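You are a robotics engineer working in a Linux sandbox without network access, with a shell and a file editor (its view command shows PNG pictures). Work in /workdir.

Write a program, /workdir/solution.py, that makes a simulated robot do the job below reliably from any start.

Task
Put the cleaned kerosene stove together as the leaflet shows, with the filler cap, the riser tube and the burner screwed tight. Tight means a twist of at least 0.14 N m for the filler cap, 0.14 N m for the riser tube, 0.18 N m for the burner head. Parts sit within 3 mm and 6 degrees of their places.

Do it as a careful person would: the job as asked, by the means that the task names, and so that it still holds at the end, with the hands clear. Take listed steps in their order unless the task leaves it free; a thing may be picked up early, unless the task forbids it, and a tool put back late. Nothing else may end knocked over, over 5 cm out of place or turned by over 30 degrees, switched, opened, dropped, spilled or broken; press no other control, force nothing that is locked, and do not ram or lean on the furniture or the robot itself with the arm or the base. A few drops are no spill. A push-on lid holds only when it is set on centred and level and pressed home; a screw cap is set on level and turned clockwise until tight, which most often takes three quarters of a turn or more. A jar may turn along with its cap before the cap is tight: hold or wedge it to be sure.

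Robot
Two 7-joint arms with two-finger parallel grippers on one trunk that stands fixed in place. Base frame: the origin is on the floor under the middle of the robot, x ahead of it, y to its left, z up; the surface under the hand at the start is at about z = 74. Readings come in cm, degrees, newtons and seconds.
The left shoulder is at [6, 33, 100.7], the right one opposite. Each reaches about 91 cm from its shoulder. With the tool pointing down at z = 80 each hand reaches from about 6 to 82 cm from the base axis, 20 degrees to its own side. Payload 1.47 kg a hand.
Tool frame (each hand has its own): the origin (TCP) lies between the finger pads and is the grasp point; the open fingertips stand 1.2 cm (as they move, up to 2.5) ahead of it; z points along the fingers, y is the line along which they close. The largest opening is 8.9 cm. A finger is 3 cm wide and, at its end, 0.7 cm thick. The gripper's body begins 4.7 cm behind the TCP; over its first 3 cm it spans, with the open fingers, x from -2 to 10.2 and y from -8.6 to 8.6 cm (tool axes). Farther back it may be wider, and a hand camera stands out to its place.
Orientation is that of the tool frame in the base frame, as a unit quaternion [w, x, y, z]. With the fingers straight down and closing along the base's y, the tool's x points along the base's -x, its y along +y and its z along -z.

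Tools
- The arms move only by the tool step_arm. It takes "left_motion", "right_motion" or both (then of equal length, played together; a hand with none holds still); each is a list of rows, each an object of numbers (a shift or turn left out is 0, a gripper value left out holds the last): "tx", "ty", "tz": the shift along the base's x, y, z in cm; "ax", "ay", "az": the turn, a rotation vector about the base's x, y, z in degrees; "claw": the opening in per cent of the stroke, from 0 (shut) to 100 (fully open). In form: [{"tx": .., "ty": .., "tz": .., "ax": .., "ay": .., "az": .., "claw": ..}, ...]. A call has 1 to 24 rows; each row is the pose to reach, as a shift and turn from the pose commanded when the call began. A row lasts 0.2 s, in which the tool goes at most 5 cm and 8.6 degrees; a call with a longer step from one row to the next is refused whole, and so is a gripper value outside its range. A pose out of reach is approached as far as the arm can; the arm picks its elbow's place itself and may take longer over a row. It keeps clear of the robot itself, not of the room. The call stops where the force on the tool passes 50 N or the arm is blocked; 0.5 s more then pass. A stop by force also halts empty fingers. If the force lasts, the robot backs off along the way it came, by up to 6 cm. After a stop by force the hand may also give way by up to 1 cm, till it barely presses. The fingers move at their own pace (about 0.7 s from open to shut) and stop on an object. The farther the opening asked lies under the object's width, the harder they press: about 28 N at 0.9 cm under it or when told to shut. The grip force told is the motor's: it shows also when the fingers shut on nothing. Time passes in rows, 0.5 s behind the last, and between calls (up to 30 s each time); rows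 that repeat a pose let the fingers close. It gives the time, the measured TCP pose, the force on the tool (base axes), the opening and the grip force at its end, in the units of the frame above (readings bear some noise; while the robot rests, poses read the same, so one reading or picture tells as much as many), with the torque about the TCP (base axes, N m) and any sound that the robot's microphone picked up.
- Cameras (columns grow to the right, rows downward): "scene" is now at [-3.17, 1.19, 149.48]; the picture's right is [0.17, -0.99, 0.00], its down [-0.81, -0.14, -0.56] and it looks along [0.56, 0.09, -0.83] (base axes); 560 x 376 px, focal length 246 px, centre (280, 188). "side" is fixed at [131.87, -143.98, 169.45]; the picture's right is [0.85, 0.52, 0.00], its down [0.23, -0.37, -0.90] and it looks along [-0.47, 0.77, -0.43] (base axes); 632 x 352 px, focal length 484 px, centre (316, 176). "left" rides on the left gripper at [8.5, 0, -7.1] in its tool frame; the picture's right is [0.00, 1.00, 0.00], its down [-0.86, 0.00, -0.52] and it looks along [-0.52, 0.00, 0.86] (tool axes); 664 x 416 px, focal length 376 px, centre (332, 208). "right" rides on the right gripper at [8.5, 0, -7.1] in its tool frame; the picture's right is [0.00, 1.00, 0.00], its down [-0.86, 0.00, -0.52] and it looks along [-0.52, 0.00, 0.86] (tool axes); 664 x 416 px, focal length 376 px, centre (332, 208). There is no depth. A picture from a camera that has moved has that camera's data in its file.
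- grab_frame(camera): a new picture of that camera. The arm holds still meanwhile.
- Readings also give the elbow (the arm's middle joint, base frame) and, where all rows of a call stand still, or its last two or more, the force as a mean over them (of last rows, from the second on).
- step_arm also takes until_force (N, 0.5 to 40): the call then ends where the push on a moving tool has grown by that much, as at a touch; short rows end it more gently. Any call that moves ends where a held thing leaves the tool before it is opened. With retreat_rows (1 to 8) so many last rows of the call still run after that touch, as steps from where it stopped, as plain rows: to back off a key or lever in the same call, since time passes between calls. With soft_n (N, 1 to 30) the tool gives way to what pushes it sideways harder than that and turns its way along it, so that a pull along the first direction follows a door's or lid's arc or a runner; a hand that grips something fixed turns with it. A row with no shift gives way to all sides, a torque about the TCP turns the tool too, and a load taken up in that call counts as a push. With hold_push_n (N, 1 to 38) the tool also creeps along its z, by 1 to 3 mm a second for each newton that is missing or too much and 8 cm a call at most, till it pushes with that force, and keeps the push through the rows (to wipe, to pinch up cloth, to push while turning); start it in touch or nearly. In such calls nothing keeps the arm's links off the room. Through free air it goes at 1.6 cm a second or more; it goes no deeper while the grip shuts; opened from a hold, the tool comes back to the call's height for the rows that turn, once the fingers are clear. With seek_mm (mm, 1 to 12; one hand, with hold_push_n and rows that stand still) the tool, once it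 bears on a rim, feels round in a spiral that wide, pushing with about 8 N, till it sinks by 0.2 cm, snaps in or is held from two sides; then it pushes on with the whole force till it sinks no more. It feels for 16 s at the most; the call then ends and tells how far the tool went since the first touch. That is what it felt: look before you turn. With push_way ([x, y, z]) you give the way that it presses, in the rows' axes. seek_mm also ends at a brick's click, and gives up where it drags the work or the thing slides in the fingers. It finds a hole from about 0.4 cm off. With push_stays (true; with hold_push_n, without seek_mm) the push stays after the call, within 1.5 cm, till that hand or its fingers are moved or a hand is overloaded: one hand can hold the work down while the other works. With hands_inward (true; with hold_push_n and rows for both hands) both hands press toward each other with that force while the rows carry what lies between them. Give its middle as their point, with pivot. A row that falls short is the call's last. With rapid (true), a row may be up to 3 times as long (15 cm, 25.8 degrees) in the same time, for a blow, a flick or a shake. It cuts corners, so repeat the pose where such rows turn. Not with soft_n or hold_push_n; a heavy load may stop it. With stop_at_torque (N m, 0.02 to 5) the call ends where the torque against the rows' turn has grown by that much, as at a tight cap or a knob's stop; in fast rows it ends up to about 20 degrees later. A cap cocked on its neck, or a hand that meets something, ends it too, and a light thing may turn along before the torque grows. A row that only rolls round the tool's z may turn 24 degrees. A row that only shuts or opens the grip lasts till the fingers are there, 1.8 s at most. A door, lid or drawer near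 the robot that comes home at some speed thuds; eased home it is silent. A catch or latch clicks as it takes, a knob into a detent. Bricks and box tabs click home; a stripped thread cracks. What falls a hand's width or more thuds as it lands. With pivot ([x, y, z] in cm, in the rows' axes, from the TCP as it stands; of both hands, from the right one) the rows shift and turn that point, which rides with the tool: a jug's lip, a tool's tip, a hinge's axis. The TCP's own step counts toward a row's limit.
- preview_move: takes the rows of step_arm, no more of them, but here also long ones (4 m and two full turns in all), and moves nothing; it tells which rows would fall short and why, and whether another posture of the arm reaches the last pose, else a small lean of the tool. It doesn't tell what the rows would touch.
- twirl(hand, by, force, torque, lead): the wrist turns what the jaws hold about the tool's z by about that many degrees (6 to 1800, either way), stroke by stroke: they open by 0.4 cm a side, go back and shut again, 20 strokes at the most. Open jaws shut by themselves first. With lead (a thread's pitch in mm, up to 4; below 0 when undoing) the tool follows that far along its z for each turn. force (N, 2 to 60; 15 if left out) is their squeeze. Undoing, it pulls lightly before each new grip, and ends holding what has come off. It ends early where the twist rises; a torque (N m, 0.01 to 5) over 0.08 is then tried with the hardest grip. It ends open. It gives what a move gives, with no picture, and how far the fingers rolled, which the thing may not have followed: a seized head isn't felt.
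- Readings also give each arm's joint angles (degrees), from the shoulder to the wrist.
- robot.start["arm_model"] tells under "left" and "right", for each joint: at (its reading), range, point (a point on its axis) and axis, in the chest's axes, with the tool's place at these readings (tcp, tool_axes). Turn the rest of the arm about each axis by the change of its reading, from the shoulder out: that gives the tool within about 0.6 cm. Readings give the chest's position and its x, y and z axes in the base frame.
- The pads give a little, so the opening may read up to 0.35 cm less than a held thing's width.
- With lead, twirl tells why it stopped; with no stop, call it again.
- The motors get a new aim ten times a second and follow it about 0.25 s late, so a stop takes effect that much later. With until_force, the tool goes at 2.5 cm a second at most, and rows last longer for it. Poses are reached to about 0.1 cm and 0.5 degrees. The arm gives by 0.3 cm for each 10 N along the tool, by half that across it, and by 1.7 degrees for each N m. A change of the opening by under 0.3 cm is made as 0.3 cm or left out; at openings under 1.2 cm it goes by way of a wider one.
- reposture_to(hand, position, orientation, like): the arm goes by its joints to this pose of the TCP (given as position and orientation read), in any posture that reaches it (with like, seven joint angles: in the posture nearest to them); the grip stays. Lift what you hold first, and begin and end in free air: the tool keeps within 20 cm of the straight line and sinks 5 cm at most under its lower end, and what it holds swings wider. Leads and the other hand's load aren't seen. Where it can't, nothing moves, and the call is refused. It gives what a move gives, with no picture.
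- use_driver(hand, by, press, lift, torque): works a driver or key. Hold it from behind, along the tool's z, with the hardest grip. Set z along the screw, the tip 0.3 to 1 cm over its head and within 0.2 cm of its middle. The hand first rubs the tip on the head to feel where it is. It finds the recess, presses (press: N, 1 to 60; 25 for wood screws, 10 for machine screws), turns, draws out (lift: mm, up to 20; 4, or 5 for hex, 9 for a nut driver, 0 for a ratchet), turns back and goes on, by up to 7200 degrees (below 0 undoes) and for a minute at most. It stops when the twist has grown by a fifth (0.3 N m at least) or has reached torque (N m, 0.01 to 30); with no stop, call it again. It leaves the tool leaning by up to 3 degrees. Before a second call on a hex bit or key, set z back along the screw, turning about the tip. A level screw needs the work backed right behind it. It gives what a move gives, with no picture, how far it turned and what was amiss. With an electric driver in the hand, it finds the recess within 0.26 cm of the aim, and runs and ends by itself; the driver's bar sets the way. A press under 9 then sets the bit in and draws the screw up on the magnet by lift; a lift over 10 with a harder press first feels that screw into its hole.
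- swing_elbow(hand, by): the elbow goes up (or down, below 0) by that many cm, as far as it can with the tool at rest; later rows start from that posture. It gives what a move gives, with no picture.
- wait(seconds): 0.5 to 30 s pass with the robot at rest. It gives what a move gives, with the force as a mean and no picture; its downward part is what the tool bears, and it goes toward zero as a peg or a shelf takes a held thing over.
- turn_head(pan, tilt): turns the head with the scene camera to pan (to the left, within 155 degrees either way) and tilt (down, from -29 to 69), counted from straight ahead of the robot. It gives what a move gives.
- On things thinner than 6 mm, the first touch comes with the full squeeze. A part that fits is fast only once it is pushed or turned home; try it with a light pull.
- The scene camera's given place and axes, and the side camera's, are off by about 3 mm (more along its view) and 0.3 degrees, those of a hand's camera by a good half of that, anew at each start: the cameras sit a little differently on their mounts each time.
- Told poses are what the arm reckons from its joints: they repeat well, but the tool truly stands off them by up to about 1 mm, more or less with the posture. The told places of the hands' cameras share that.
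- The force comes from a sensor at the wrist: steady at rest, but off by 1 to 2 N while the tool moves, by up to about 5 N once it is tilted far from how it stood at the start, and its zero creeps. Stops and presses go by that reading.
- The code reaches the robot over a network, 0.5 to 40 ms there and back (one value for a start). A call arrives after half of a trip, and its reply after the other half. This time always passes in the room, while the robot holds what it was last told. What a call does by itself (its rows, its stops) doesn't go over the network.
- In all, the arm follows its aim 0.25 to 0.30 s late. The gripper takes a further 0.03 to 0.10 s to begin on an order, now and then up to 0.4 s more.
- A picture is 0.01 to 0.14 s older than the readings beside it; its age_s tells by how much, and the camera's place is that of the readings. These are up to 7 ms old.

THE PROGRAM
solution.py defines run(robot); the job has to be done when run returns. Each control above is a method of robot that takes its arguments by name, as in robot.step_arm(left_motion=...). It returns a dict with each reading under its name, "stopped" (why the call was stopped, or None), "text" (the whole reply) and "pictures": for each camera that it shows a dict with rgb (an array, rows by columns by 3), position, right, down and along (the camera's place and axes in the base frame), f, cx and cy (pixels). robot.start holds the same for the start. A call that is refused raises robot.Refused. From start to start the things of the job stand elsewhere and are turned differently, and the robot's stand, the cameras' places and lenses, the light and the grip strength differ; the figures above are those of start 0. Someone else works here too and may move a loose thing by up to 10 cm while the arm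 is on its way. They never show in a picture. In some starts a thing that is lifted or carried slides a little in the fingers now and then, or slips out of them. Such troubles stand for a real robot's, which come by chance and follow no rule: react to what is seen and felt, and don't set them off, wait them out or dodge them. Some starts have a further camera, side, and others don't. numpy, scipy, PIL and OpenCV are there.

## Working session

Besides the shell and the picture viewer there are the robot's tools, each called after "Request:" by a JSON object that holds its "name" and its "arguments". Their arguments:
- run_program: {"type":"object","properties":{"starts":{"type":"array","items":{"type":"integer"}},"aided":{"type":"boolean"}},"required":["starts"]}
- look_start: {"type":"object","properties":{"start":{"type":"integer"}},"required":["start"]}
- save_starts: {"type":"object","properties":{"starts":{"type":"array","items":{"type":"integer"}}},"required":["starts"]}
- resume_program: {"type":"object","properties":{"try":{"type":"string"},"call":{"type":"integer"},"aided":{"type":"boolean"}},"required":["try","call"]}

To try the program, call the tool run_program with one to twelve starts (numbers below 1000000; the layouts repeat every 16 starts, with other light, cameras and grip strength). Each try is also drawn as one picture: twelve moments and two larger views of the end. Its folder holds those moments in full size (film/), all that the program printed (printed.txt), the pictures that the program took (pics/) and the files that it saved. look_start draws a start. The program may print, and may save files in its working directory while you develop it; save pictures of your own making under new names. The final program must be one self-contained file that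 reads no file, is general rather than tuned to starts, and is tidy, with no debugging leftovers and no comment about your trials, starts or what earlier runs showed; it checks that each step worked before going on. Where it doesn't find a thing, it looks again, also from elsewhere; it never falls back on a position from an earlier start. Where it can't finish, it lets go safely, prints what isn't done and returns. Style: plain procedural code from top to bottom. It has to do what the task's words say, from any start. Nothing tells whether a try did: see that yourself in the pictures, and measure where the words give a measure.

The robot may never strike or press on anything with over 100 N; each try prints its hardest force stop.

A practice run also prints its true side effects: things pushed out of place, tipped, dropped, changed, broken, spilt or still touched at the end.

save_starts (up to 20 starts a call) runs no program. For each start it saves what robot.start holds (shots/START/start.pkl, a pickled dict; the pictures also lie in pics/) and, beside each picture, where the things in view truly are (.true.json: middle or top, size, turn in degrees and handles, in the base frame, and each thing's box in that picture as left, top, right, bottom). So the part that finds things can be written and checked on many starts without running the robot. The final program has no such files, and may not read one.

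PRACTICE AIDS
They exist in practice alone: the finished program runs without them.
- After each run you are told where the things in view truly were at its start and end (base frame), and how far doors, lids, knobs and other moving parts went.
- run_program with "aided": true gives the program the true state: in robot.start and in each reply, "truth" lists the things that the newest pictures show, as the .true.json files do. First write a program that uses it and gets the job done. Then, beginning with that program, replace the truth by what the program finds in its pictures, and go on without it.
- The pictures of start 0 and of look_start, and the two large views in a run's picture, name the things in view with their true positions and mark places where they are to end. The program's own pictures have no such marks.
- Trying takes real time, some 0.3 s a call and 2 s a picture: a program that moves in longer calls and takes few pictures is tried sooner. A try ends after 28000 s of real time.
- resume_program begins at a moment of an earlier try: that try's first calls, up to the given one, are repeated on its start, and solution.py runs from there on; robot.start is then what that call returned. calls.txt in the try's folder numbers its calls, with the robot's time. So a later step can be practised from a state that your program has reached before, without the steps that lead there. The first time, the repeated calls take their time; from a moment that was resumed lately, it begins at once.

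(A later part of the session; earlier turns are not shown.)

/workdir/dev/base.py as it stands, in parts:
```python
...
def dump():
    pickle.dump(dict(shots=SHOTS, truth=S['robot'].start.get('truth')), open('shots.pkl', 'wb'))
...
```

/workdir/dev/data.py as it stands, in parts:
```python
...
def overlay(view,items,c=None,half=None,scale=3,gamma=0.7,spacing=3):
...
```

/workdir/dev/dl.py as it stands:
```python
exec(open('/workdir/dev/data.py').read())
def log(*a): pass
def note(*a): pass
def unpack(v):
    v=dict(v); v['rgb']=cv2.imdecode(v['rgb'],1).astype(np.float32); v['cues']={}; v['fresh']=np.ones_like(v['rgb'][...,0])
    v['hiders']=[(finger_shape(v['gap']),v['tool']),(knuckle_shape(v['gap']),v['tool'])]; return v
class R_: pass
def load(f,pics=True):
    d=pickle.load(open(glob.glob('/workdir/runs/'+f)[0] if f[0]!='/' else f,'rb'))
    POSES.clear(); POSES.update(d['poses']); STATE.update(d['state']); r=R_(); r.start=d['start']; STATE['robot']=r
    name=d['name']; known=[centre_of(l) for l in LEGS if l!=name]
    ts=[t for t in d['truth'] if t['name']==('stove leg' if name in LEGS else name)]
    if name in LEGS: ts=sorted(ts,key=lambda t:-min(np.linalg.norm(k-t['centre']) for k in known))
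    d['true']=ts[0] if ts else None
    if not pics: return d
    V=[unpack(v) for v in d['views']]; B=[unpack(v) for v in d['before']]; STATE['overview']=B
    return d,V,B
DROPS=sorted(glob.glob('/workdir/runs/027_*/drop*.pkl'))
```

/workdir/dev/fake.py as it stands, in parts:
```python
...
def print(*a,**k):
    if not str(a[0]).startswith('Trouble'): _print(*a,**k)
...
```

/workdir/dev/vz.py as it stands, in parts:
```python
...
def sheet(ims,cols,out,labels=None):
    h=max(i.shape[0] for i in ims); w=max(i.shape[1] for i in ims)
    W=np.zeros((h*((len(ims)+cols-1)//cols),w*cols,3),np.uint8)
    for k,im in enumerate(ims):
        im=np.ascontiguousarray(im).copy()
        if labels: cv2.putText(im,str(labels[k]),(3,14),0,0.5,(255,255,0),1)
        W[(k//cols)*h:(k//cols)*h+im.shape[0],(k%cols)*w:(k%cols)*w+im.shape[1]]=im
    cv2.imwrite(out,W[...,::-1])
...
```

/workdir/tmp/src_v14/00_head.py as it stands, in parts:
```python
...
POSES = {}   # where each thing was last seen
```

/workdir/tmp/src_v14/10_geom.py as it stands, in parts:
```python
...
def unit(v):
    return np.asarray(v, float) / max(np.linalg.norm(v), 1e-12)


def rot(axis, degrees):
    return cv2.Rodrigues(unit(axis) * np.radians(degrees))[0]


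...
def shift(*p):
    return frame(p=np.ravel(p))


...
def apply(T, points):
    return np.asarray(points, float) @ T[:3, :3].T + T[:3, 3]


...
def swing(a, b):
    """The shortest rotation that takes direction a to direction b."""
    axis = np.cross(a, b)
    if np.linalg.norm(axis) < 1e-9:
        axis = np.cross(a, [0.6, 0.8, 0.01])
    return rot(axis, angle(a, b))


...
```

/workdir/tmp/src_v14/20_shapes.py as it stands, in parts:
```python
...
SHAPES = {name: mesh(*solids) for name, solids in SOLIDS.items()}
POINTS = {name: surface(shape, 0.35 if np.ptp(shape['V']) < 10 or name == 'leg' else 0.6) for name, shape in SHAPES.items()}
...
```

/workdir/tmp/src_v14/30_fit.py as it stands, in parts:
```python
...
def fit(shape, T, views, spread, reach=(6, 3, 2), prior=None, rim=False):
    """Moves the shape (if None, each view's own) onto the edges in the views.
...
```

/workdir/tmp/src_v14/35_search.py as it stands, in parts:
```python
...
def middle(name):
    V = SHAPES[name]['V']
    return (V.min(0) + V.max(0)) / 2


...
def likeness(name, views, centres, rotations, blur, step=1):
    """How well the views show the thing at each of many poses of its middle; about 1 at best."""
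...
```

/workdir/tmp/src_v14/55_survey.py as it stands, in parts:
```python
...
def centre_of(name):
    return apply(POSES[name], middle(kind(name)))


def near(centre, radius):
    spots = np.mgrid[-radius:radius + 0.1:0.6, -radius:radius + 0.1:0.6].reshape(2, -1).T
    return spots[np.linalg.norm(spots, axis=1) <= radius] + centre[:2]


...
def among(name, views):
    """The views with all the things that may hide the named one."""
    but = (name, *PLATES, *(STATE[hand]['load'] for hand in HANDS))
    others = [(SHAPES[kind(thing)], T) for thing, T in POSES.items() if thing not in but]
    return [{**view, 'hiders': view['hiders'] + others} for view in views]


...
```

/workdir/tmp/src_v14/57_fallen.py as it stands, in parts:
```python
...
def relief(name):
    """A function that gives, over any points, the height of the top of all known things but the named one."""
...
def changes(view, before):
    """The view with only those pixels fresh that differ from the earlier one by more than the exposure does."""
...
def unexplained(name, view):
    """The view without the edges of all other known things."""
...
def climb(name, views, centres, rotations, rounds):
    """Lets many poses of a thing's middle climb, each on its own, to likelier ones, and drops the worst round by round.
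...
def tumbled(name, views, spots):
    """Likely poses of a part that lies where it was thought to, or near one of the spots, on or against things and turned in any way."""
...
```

View /workdir/tmp/a.png

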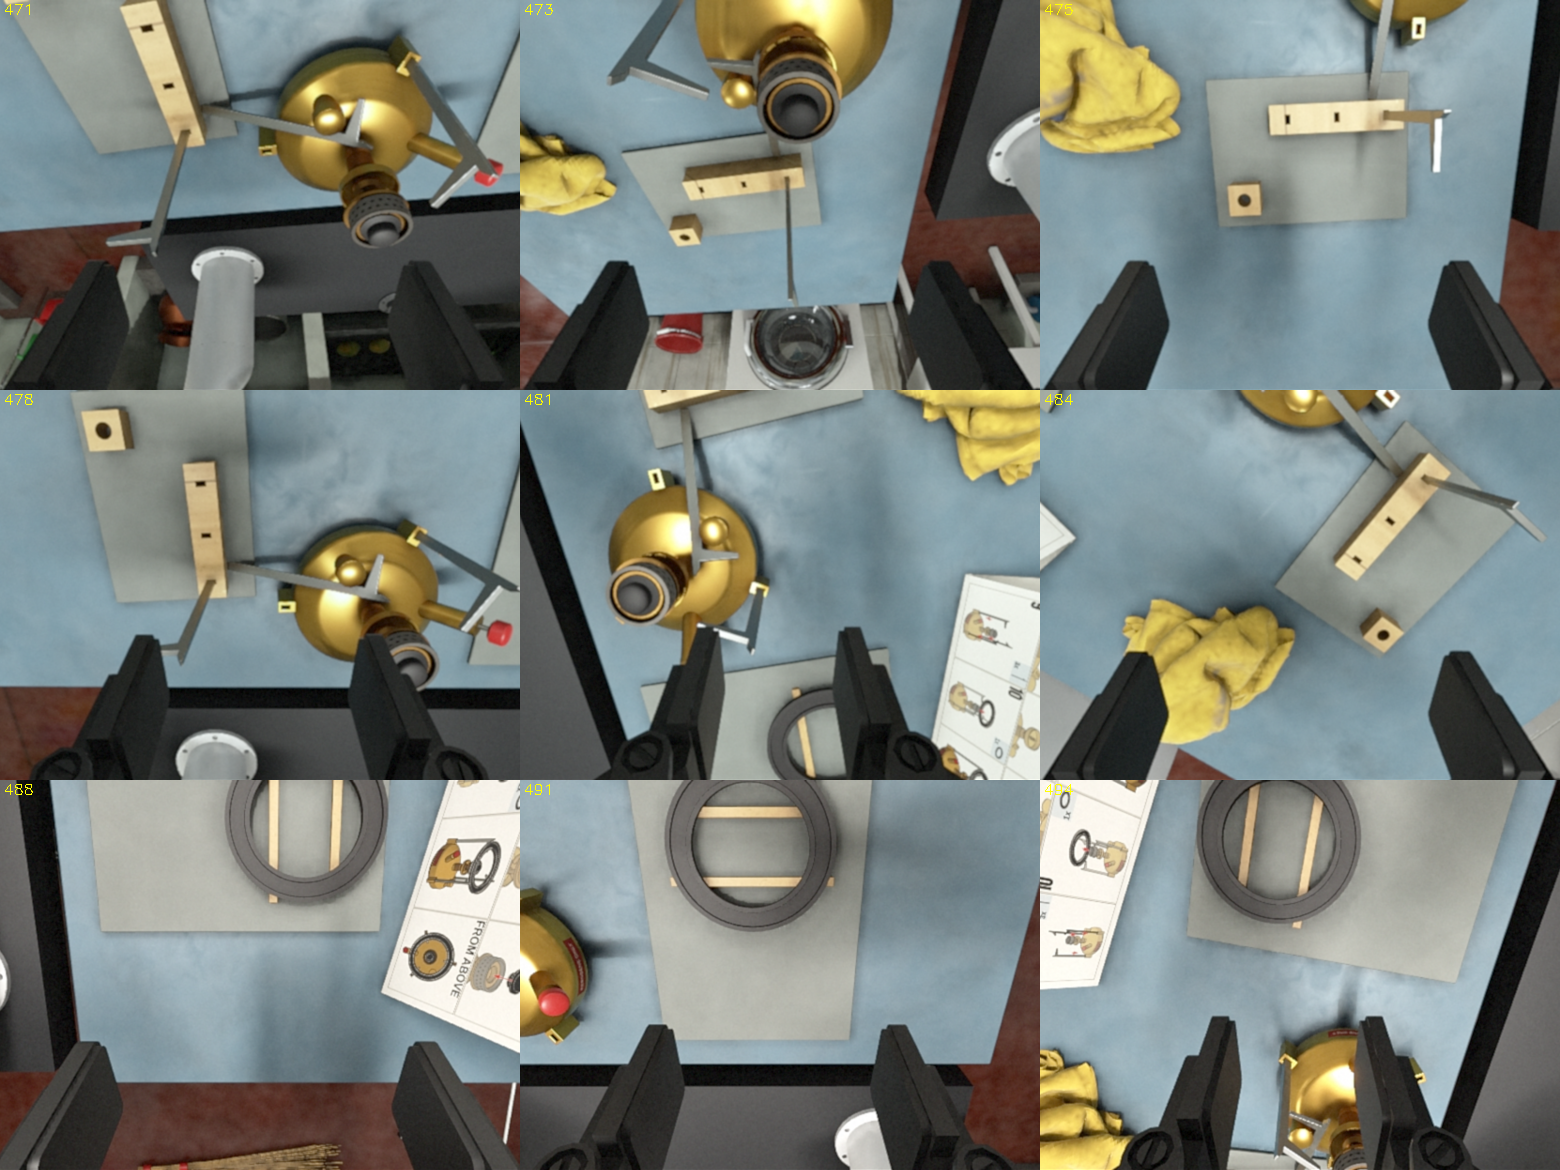

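```bash
cd /workdir; export OMP_NUM_THREADS=1; cat dev/dbg.py | head -80; cat src/30_fit.py | sed -n 1,142p
```

```text
# ---- development only: checkpoints, logging and overlays
import pickle, os, glob, time
np.set_printoptions(precision=2, suppress=True, linewidth=200)
DBG = {'calls': 0, 'views': [], 'n': 0, 'log': open('log.txt', 'w')}
def log(*a): print(*a, file=DBG['log'], flush=True)
def note(name, merit):
    log('  seen', name, round(float(merit), 2), apply(POSES[name], middle(kind(name))).round(2), 'tilt', round(angle(POSES[name][:3, 2], Z), 1), round(heading(POSES[name][:3, 0]), 1) if name not in PROFILES else '')
def _flush():
    for k, v in DBG['views']:
        keep = {a: b for a, b in v.items() if isinstance(a, str) and a not in ('hiders', 'fresh', 'cues')}
        keep['rgb'] = cv2.imencode('.png', np.clip(v['rgb'] + .5, 0, 255).astype(np.uint8))[1]
        poses = dict(POSES)
        for h in HANDS:
            if STATE[h]['load'] and h == v['hand']: poses[STATE[h]['load']] = v['tool'] @ STATE[h]['grip']
        pickle.dump((keep, poses, v.get('load')), open('v%03d.pkl' % k, 'wb'))
    DBG['views'] = []
_call, _look = call, look
def call(control, **a):
    _flush()
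    DBG['calls'] += 1
    try:
        return _call(control, **a)
    except STATE['robot'].Refused as e:
        DBG['calls'] -= 1; log('   REFUSED', control, str(e)[:150])
        if control == 'reposture_to':
            h = a['hand']; s = told_pose(h); R = Rotation.from_quat(np.roll(a['orientation'], -1)).as_matrix()
            why = STATE['robot'].preview_move(**{h + '_motion': [row(a['position'] - s[:3, 3], rotvec(R @ s[:3, :3].T))]})['text']
            log('      from', reading(h, 'joint angles').round(), 'to', np.round(a['like']), np.round(a['position'], 1), R[:, 2], why[:260])
        control = None; raise
    finally:
        if control:
            r = STATE['now']
            h = a.get('hand') or ('left' if 'left_motion' in a else 'right')
            opts = {k: v for k, v in a.items() if k not in ('hand', 'left_motion', 'right_motion', 'position', 'orientation', 'like', 'push_way')}
            log('%d %s %s %s p%s f%s m%s g%.2f/%.0f %s' % (DBG['calls'], control[:4], h[0], opts or '', reading(h, 'position'), reading(h, 'force').round(1), reading(h, 'wrist_torque'), gap(h), reading(h, 'grasp_force'), (r['stopped'] or '')[:90]), *([reading(h, 'joint angles').round(), 'asked', np.round(a['like'])] if 'like' in a and np.abs(reading(h, 'joint angles') - a['like']).max() > 15 else []))
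            if 'seek_mm' in a or 'sound' in r['text'] or 'heard' in r['text']: log('     TEXT', [l for l in r['text'].split('\n') if not l.startswith(('left_', 'right_', 'chest', 'head', 'time'))])
def look(hand):
    _flush()
    v = _look(hand); DBG['calls'] += 1; v['gap'] = gap(hand); v['load'] = STATE[hand]['load']
    DBG['views'].append((DBG['calls'], v)); log(DBG['calls'], 'look', hand)
    return v
def checkpoint(label):
    _flush()
    log('== checkpoint', label, 'call', DBG['calls'], 't', STATE['now']['time_s'], time.strftime('%H:%M:%S'))
    pickle.dump(({k: v for k, v in STATE.items() if k not in ('robot', 'now', 'overview')}, POSES, DBG['calls'], {k: STATE['robot'].start[k] for k in ('arm_model', 'chest position')}), open('cp_%s.pkl' % label.replace(' ', '_'), 'wb'))
def begin(robot, cp):
    STATE.update(robot=robot, now=robot.start)
    s, p, DBG['calls'], st = pickle.load(open(glob.glob('/workdir/runs/' + cp)[0], 'rb'))
    STATE.update(s); POSES.update(p)
    for k in st: robot.start.setdefault(k, st[k])
_run = run
def run(robot):
    try: _run(robot)
    finally: _flush()
_roll = roll_tool
def roll_tool(hand, degrees, pace, **o):
    try: return _roll(hand, degrees, pace, **o)
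    except STATE['robot'].Refused: return _roll(hand, degrees, 8.4, **o)
# ------------------------------------------------------- fitting shapes to edges
# A view is a picture with its camera's pose 'T', with the shapes that may hide something
# in it, 'hiders', as (mesh, pose) pairs, and with a mask of the pixels whose edges count, 'fresh'.


def project(view, points):
    """Pixels and depths of points."""
    c = (np.asarray(points, float) - view['T'][:3, 3]) @ view['T'][:3, :3]
    depth = np.maximum(c[..., 2], 0.5)
    return view['f'] * c[..., :2] / depth[..., None] + view['centre'], depth


def rays(view, pixels):
    d = (np.asarray(pixels, float) - view['centre']) / view['f']
    return np.concatenate([d, np.ones_like(d[..., :1])], -1) @ view['T'][:3, :3].T


def on_level(view, pixels, z):
    """Where the rays through pixels meet the height z."""
    d, eye = rays(view, pixels), view['T'][:3, 3]
    return eye + d * ((z - eye[2]) / np.minimum(d[..., 2:], -1e-3))


def inside(view, pixels, margin=2):
    h, w = view['rgb'].shape[:2]
    return ((pixels >= margin) & (pixels <= np.array([w, h]) - 1 - margin)).all(-1)


def sample(image, pixels):
    u = np.asarray(pixels, np.float32)
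    flat = u.reshape(len(u), -1, 2)
    out = cv2.remap(image, flat, None, cv2.INTER_LINEAR, borderMode=cv2.BORDER_REPLICATE)
    return out.reshape(u.shape[:-1] + image.shape[2:])


def facing(view, shape, T):
    eye = apply(np.linalg.inv(T), view['T'][:3, 3])
    return ((eye - shape['V'][shape['F'][:, 0]]) * shape['N']).sum(1) > 0


def covered(view, shapes, pixels, depth):
    """Which of the pixels show one of the shapes nearer than the given depth."""
    hit = np.zeros(len(pixels), bool)
    for shape, T in shapes if len(pixels) else ():
        u, d = project(view, apply(T, shape['V']))
        F = shape['F'][facing(view, shape, T)]
        F = F[(u[F].max(1) > pixels.min(0)).all(1) & (u[F].min(1) < pixels.max(0)).all(1) & (d[F].min(1) > 0.5)]
        corners = np.dstack([u[F], np.ones(F.shape)])
        solid = np.abs(np.linalg.det(corners)) > 1e-4
        if solid.any():
            to_weights = np.linalg.inv(corners[solid]).transpose(2, 1, 0).astype(np.float32)
            weights = np.c_[pixels, np.ones(len(pixels))].astype(np.float32) @ to_weights
            i, j = np.nonzero(weights.min(0) > -1e-4)
            nearness = (weights[:, i, j].T / d[F[solid]][j]).sum(1)
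            hit[i[nearness * np.broadcast_to(depth, hit.shape)[i] > 1]] = True
    return hit


def outline(view, shape, T, spacing=3.0, rim=False):
    """Points on the shape's visible edges, or on its silhouette alone (rim).

    Returns their own coordinates, their pixels, the outward normals, and which lie on a contour.
    """
    front = facing(view, shape, T)
    E = shape['E']
    contour = front[E[:, 2]] != front[E[:, 3]]
    use = contour | (shape['sharp'] & front[E[:, 2]] & (not rim))
    E, contour = E[use], contour[use]
    E = np.where(front[E[:, 2:3]], E, E[:, [1, 0, 3, 2]])
    u, _ = project(view, apply(T, shape['V']))
    along = u[E[:, 1]] - u[E[:, 0]]
    length = np.linalg.norm(along, axis=1) + 1e-9
    ends = np.cumsum(length)
    at = np.arange(spacing / 2, ends[-1], max(spacing, ends[-1] / 1500))
    k = np.searchsorted(ends, at)
    back = ((ends[k] - at) / length[k])[:, None]
    own = shape['V'][E[k, 0]] * back + shape['V'][E[k, 1]] * (1 - back)
    normal = along[k, ::-1] * [-1, 1] / length[k, None]
    pixels, depth = project(view, apply(T, own))
    seen = inside(view, pixels, 3)
    seen[seen] = ~covered(view, [(shape, T)], (pixels + 0.3 * normal * contour[k, None])[seen], depth[seen] - 0.12)
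    if rim:
        seen[seen] = ~covered(view, [(shape, T)], (pixels + 1.5 * normal)[seen], 1e3)
    for side in (-2, 2):
        seen[seen] = ~covered(view, view['hiders'], (pixels + side * normal)[seen], depth[seen])
    return own[seen], pixels[seen], normal[seen], contour[k][seen]


def edge_peaks(view, pixels, normal, reach):
    """Offsets and strengths (0 to 1) of the picture's edges across each point."""
    s = np.arange(-reach - 1, reach + 1.01, 0.5)
    line = pixels[:, None] + normal[:, None] * s[:, None]
    side = normal[:, None, ::-1] * [-1, 1]
    strip = sum(sample(view['rgb'], line + k * side) for k in (-1, 0, 1)) / 3
    step = strip[:, 2:] - strip[:, :-2]
    grey = step.mean(2, keepdims=True)
    slope = np.sqrt(grey[..., 0] ** 2 + ((step - grey) ** 2).sum(2))
    a, b, c = slope[:, :-2], slope[:, 1:-1], slope[:, 2:]
    peak = (b > a) & (b >= c)
    offset = s[2:-2] + np.where(peak, 0.25 * (a - c) / np.minimum(a - 2 * b + c, -1e-6), 0)
    contrast = (b / (3.0 + 0.05 * strip[:, 2:-2].mean(2))) ** 2
    return offset, peak * sample(view['fresh'], line[:, 2:-2]) * contrast / (1 + contrast) * np.sqrt(b / (b.max(1, keepdims=True) + 1e-6))


def fit(shape, T, views, spread, reach=(6, 3, 2), prior=None, rim=False):
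    """Moves the shape (if None, each view's own) onto the edges in the views.

    spread says how far it may be from the prior pose: cm along and degrees about
    that pose's own axes. Returns the pose and the share of its edges that are seen.
    """
    prior = T if prior is None else prior
    stiffness = np.diag(1 / np.r_[spread[:3], np.radians(spread[3:])] ** 2)
    support = 0.0
    for far in reach:
        found = []
        for view in views:
            own, pixels, normal, contour = outline(view, shape or view['shape'], T, rim=rim)
            if len(own):
                found.append((view, own, pixels, normal, np.where(contour, 1, 0.5), *edge_peaks(view, pixels, normal, far)))
        if not found:
            return T, 0.0
        for width in np.geomspace(far * 0.6, max(far * 0.2, 0.6), 6):
            away = np.r_[(T[:3, 3] - prior[:3, 3]) @ prior[:3, :3], np.radians(rotvec(prior[:3, :3].T @ T[:3, :3]))]
            A, b, agree, total = stiffness.copy(), -stiffness @ away, 0.0, 0.0
            for view, own, pixels, normal, weight, offset, strength in found:
                P = apply(T, own)
                u, depth = project(view, P)
                miss = offset - ((u - pixels) * normal).sum(1)[:, None]
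                w = strength * np.exp(-0.5 * (miss / width) ** 2)
                mass = w.sum(1)
                g = np.c_[view['f'] * normal, -((u - view['centre']) * normal).sum(1)] / depth[:, None]
                g = g @ view['T'][:3, :3].T
                J = np.c_[g @ prior[:3, :3], np.cross(P - T[:3, 3], g) @ prior[:3, :3]]
                trust = 0.2 * weight / (mass + 0.25)
                A += J.T @ (J * (trust * mass)[:, None])
                b += J.T @ (trust * (w * miss).sum(1))
                agree, total = agree + weight @ w.max(1), total + weight.sum()
            d = np.linalg.solve(A, b)
            T = frame(cv2.Rodrigues(prior[:3, :3] @ d[3:])[0] @ T[:3, :3], T[:3, 3] + prior[:3, :3] @ d[:3])
            support = agree / max(total, 20)
    return T, support
```

```bash
cd /workdir; export OMP_NUM_THREADS=1; ls runs/040_start206/cp_*; sed -n 630,641p runs/040_start206/log.txt | cut -c1-140
cat > tmp/mk206.py <<'P'
exec(open('/workdir/dev/dl.py').read())
run='/workdir/runs/040_start206'
ref=pickle.load(open(DROPS[0],'rb')); print(ref.keys(), ref['state'].keys()); print(ref['truth'][0])
L=lambda k: pickle.load(open(f'{run}/v{k:03d}.pkl','rb'))
s,p,_,st=pickle.load(open(sorted(glob.glob(run+'/cp_done_first*'))[0],'rb'))
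poses=L(471)[1]
s['taken'].add('second leg')
d={'name':'second leg','poses':poses,'state':s,'start':st,'views':[L(k)[0] for k in (471,473,475,478,481,484,488,491,494,497)],'before':[L(k)[0] for k in range(5,27,3)],
   'truth':[{'name':'stove leg','centre':[40.6,21.4,79.1],'tilt':70}]}
POSES.update(poses); d['spot']=centre_of('second leg'); print(d['spot'])
pickle.dump(d,open(run+'/drop0471.pkl','wb'))
P
python3 tmp/mk206.py; python3 dev/falltest.py 040_start206
```

```text
runs/040_start206/cp_done_burner_head.pkl
runs/040_start206/cp_done_filler_cap.pkl
runs/040_start206/cp_done_first_leg.pkl
runs/040_start206/cp_done_flame_cap.pkl
runs/040_start206/cp_done_flame_ring.pkl
runs/040_start206/cp_done_pump_plunger.pkl
runs/040_start206/cp_done_riser_tube.pkl
runs/040_start206/cp_done_spirit_cup.pkl
runs/040_start206/cp_done_third_leg.pkl
runs/040_start206/cp_put_burner_head.pkl
runs/040_start206/cp_put_filler_cap.pkl
runs/040_start206/cp_put_first_leg.pkl
runs/040_start206/cp_put_flame_cap.pkl
runs/040_start206/cp_put_flame_ring.pkl
runs/040_start206/cp_put_pump_plunger.pkl
runs/040_start206/cp_put_riser_tube.pkl
runs/040_start206/cp_put_spirit_cup.pkl
runs/040_start206/cp_put_third_leg.pkl
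runs/040_start206/cp_surveyed.pkl
  last look 0.57 [-0.03 -0.04 -0.11] 0.3
463 step l  p[43.54 32.25 94.24] f[-0.4  0.1  0.4] m[ 0.   -0.07  0.01] g2.49/0 
464 step l {'until_force': 4} p[43.51 32.1  90.75] f[-0.3 -0.1  0.3] m[ 0.03 -0.05  0.01] g2.49/0 
465 step l  p[43.49 32.22 90.76] f[-0.2  0.   0.2] m[ 0.01 -0.04  0.01] g0.48/27 
took second leg True 0.48 0.48 [ 0.06 -0.03  0.  ]
466 step l  p[43.49 32.35 96.78] f[-0.2  0.  -0.5] m[ 0.01 -0.04  0.  ] g0.48/26 
467 step l  p[43.48 32.33 99.83] f[-0.4 -0.1 -0.6] m[ 0.02 -0.05  0.  ] g0.48/27 
468 repo l  p[ 36.36  23.89 102.96] f[-0.4 -0.4  0.2] m[ 0.06 -0.05  0.  ] g0.00/22 stopped (left hand): the held thing left the tool; the c
     TEXT ['heard: thud', 'stopped (left hand): the held thing left the tool; the commanded pose is now the measured one']
TROUBLE the second leg slipped out of the fingers
469 repo l  p[ 49.21  22.4  105.04] f[-0.5 -0.4 -0.3] m[ 0.06 -0.08 -0.02] g0.00/23 
470 step l  p[ 49.2   22.39 105.09] f[-0.1 -0.3  0.2] m[ 0.06 -0.03 -0.01] g8.88/0 
dict_keys(['name', 'views', 'before', 'source', 'spot', 'poses', 'truth', 'fallen', 'state', 'start']) dict_keys(['clutter', 'surveys', 'mounted', 'taken', 'fallen', 'lost', 'tried', 'engaged', 'left', 'right'])
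{'name': 'stove tank', 'centre': [49.3, 11.9, 79.4], 'size': [18.2, 20.2, 10.8], 'yaw': 89.0, 'tilt': 0, 'foot_top_z': [74.0, 84.8]}
[38.13 23.63 88.75]
1 cases
040_start206/drop0471.pkl second leg tilt 70 91 err 21.3 merit 0.36 BAD far 0.36 37s
```

```bash
cd /workdir; export OMP_NUM_THREADS=1
cat > tmp/w1.py <<'P'
exec(open('/workdir/dev/dl.py').read())
d,V,B=load('040_start206/drop0471.pkl'); name=d['name']; c=np.array(d['true']['centre'])
POSES[name]=shift(0,0,0)@POSES[name]
views=[unexplained(name,v) for v in V[:2]+[changes(v,b) for v,b in zip(V[2:],B)]]
# true pose by climbing from near truth
ax=unit(np.array([-0.1,-1,0.45])) if 'unit' in globals() else np.array([-0.1,-1,0.45])/1.1
Rs=np.array([swing(Z,ax)@rot(Z,r) for r in range(0,360,10)]*5); cs=np.tile(c,(len(Rs),1))+np.random.normal(0,.7,(len(Rs),3))
f=climb('leg',views,cs,Rs,[(180,40,1,3),(90,60,.7,2),(40,100,.4,1),(20,100,.2,1)])
T,s=fit(SHAPES['leg'],f[0],among(name,views),[.4]*3+[6]*3,(6,3,2)); m=apply(T,middle('leg')); print(m,T[:3,:3],s)
np.save('/workdir/tmp/T206.npy',T)
for b in (6,3,2,1): print(b,likeness('leg',views,m[None],T[None,:3,:3],b,1+(b>2)),[round(float(likeness('leg',[v],m[None],T[None,:3,:3],b)[0]),2) for v in views])
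top=relief(name); pts=apply(T,POINTS['leg']); print('gap to relief',(pts[:,2]-top(pts)).min())
ims=[]
for v in views[:6]:
    w={**v,'rgb':v['rgb']*(0.35+0.65*v['fresh'][...,None])}
    ims.append(overlay(w,[(SHAPES['leg'],T)],c=np.array([332,208.]),half=(277,208),scale=520/2/277,spacing=9))
sheet(ims,3,'/workdir/tmp/a.png',list('abcdef'))
for k in range(3):
    t0=time.time(); F=tumbled(name,views,near(d['spot'],20)); print(time.time()-t0)
    for P in F[:4]: print(apply(P,middle('leg')),P[:3,2],likeness('leg',views,apply(P,middle('leg'))[None],P[None,:3,:3],1))
P
python3 tmp/w1.py
```

```text
[40.76 21.47 79.23] [[ 0.97  0.24 -0.03]
 [-0.13  0.43 -0.89]
 [-0.2   0.87  0.45]] 0.4332295586184772
6 [0.28] [0.31, -0.06, 0.32, 0.45, 0.44, 0.35, 0.0, 0.0, -0.02, 0.0]
3 [0.3] [0.36, -0.07, 0.31, 0.49, 0.49, 0.32, 0.0, 0.0, 0.05, 0.0]
2 [0.36] [0.39, -0.06, 0.33, 0.52, 0.52, 0.34, 0.0, 0.0, 0.07, 0.0]
1 [0.38] [0.4, -0.06, 0.35, 0.55, 0.57, 0.37, 0.0, 0.0, 0.04, 0.0]
gap to relief -8.563860249902675
6.662721633911133
[21.08 30.66 75.88] [0.01 1.   0.03] [0.49]
[22.34 23.55 76.75] [-0.02 -1.   -0.03] [0.48]
[22.28 29.76 76.49] [-0.05  0.99 -0.09] [0.48]
[21.05 30.48 75.74] [-0.01 -1.   -0.01] [0.48]
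6.985110521316528
[22.5  29.79 76.96] [-0.03  1.   -0.05] [0.5]
[22.47 30.6  76.95] [0. 1. 0.] [0.49]
[22.33 29.52 76.47] [0.04 1.   0.07] [0.48]
[22.28 29.43 76.7 ] [ 0.05 -1.    0.07] [0.48]
6.989164590835571
[22.33 29.75 76.69] [-0.03  1.   -0.06] [0.49]
[22.51 28.66 77.15] [0.01 1.   0.02] [0.49]
[22.63 28.34 77.35] [ 0.01 -1.    0.01] [0.48]
[22.45 26.03 76.77] [-0.01  1.   -0.02] [0.48]
```

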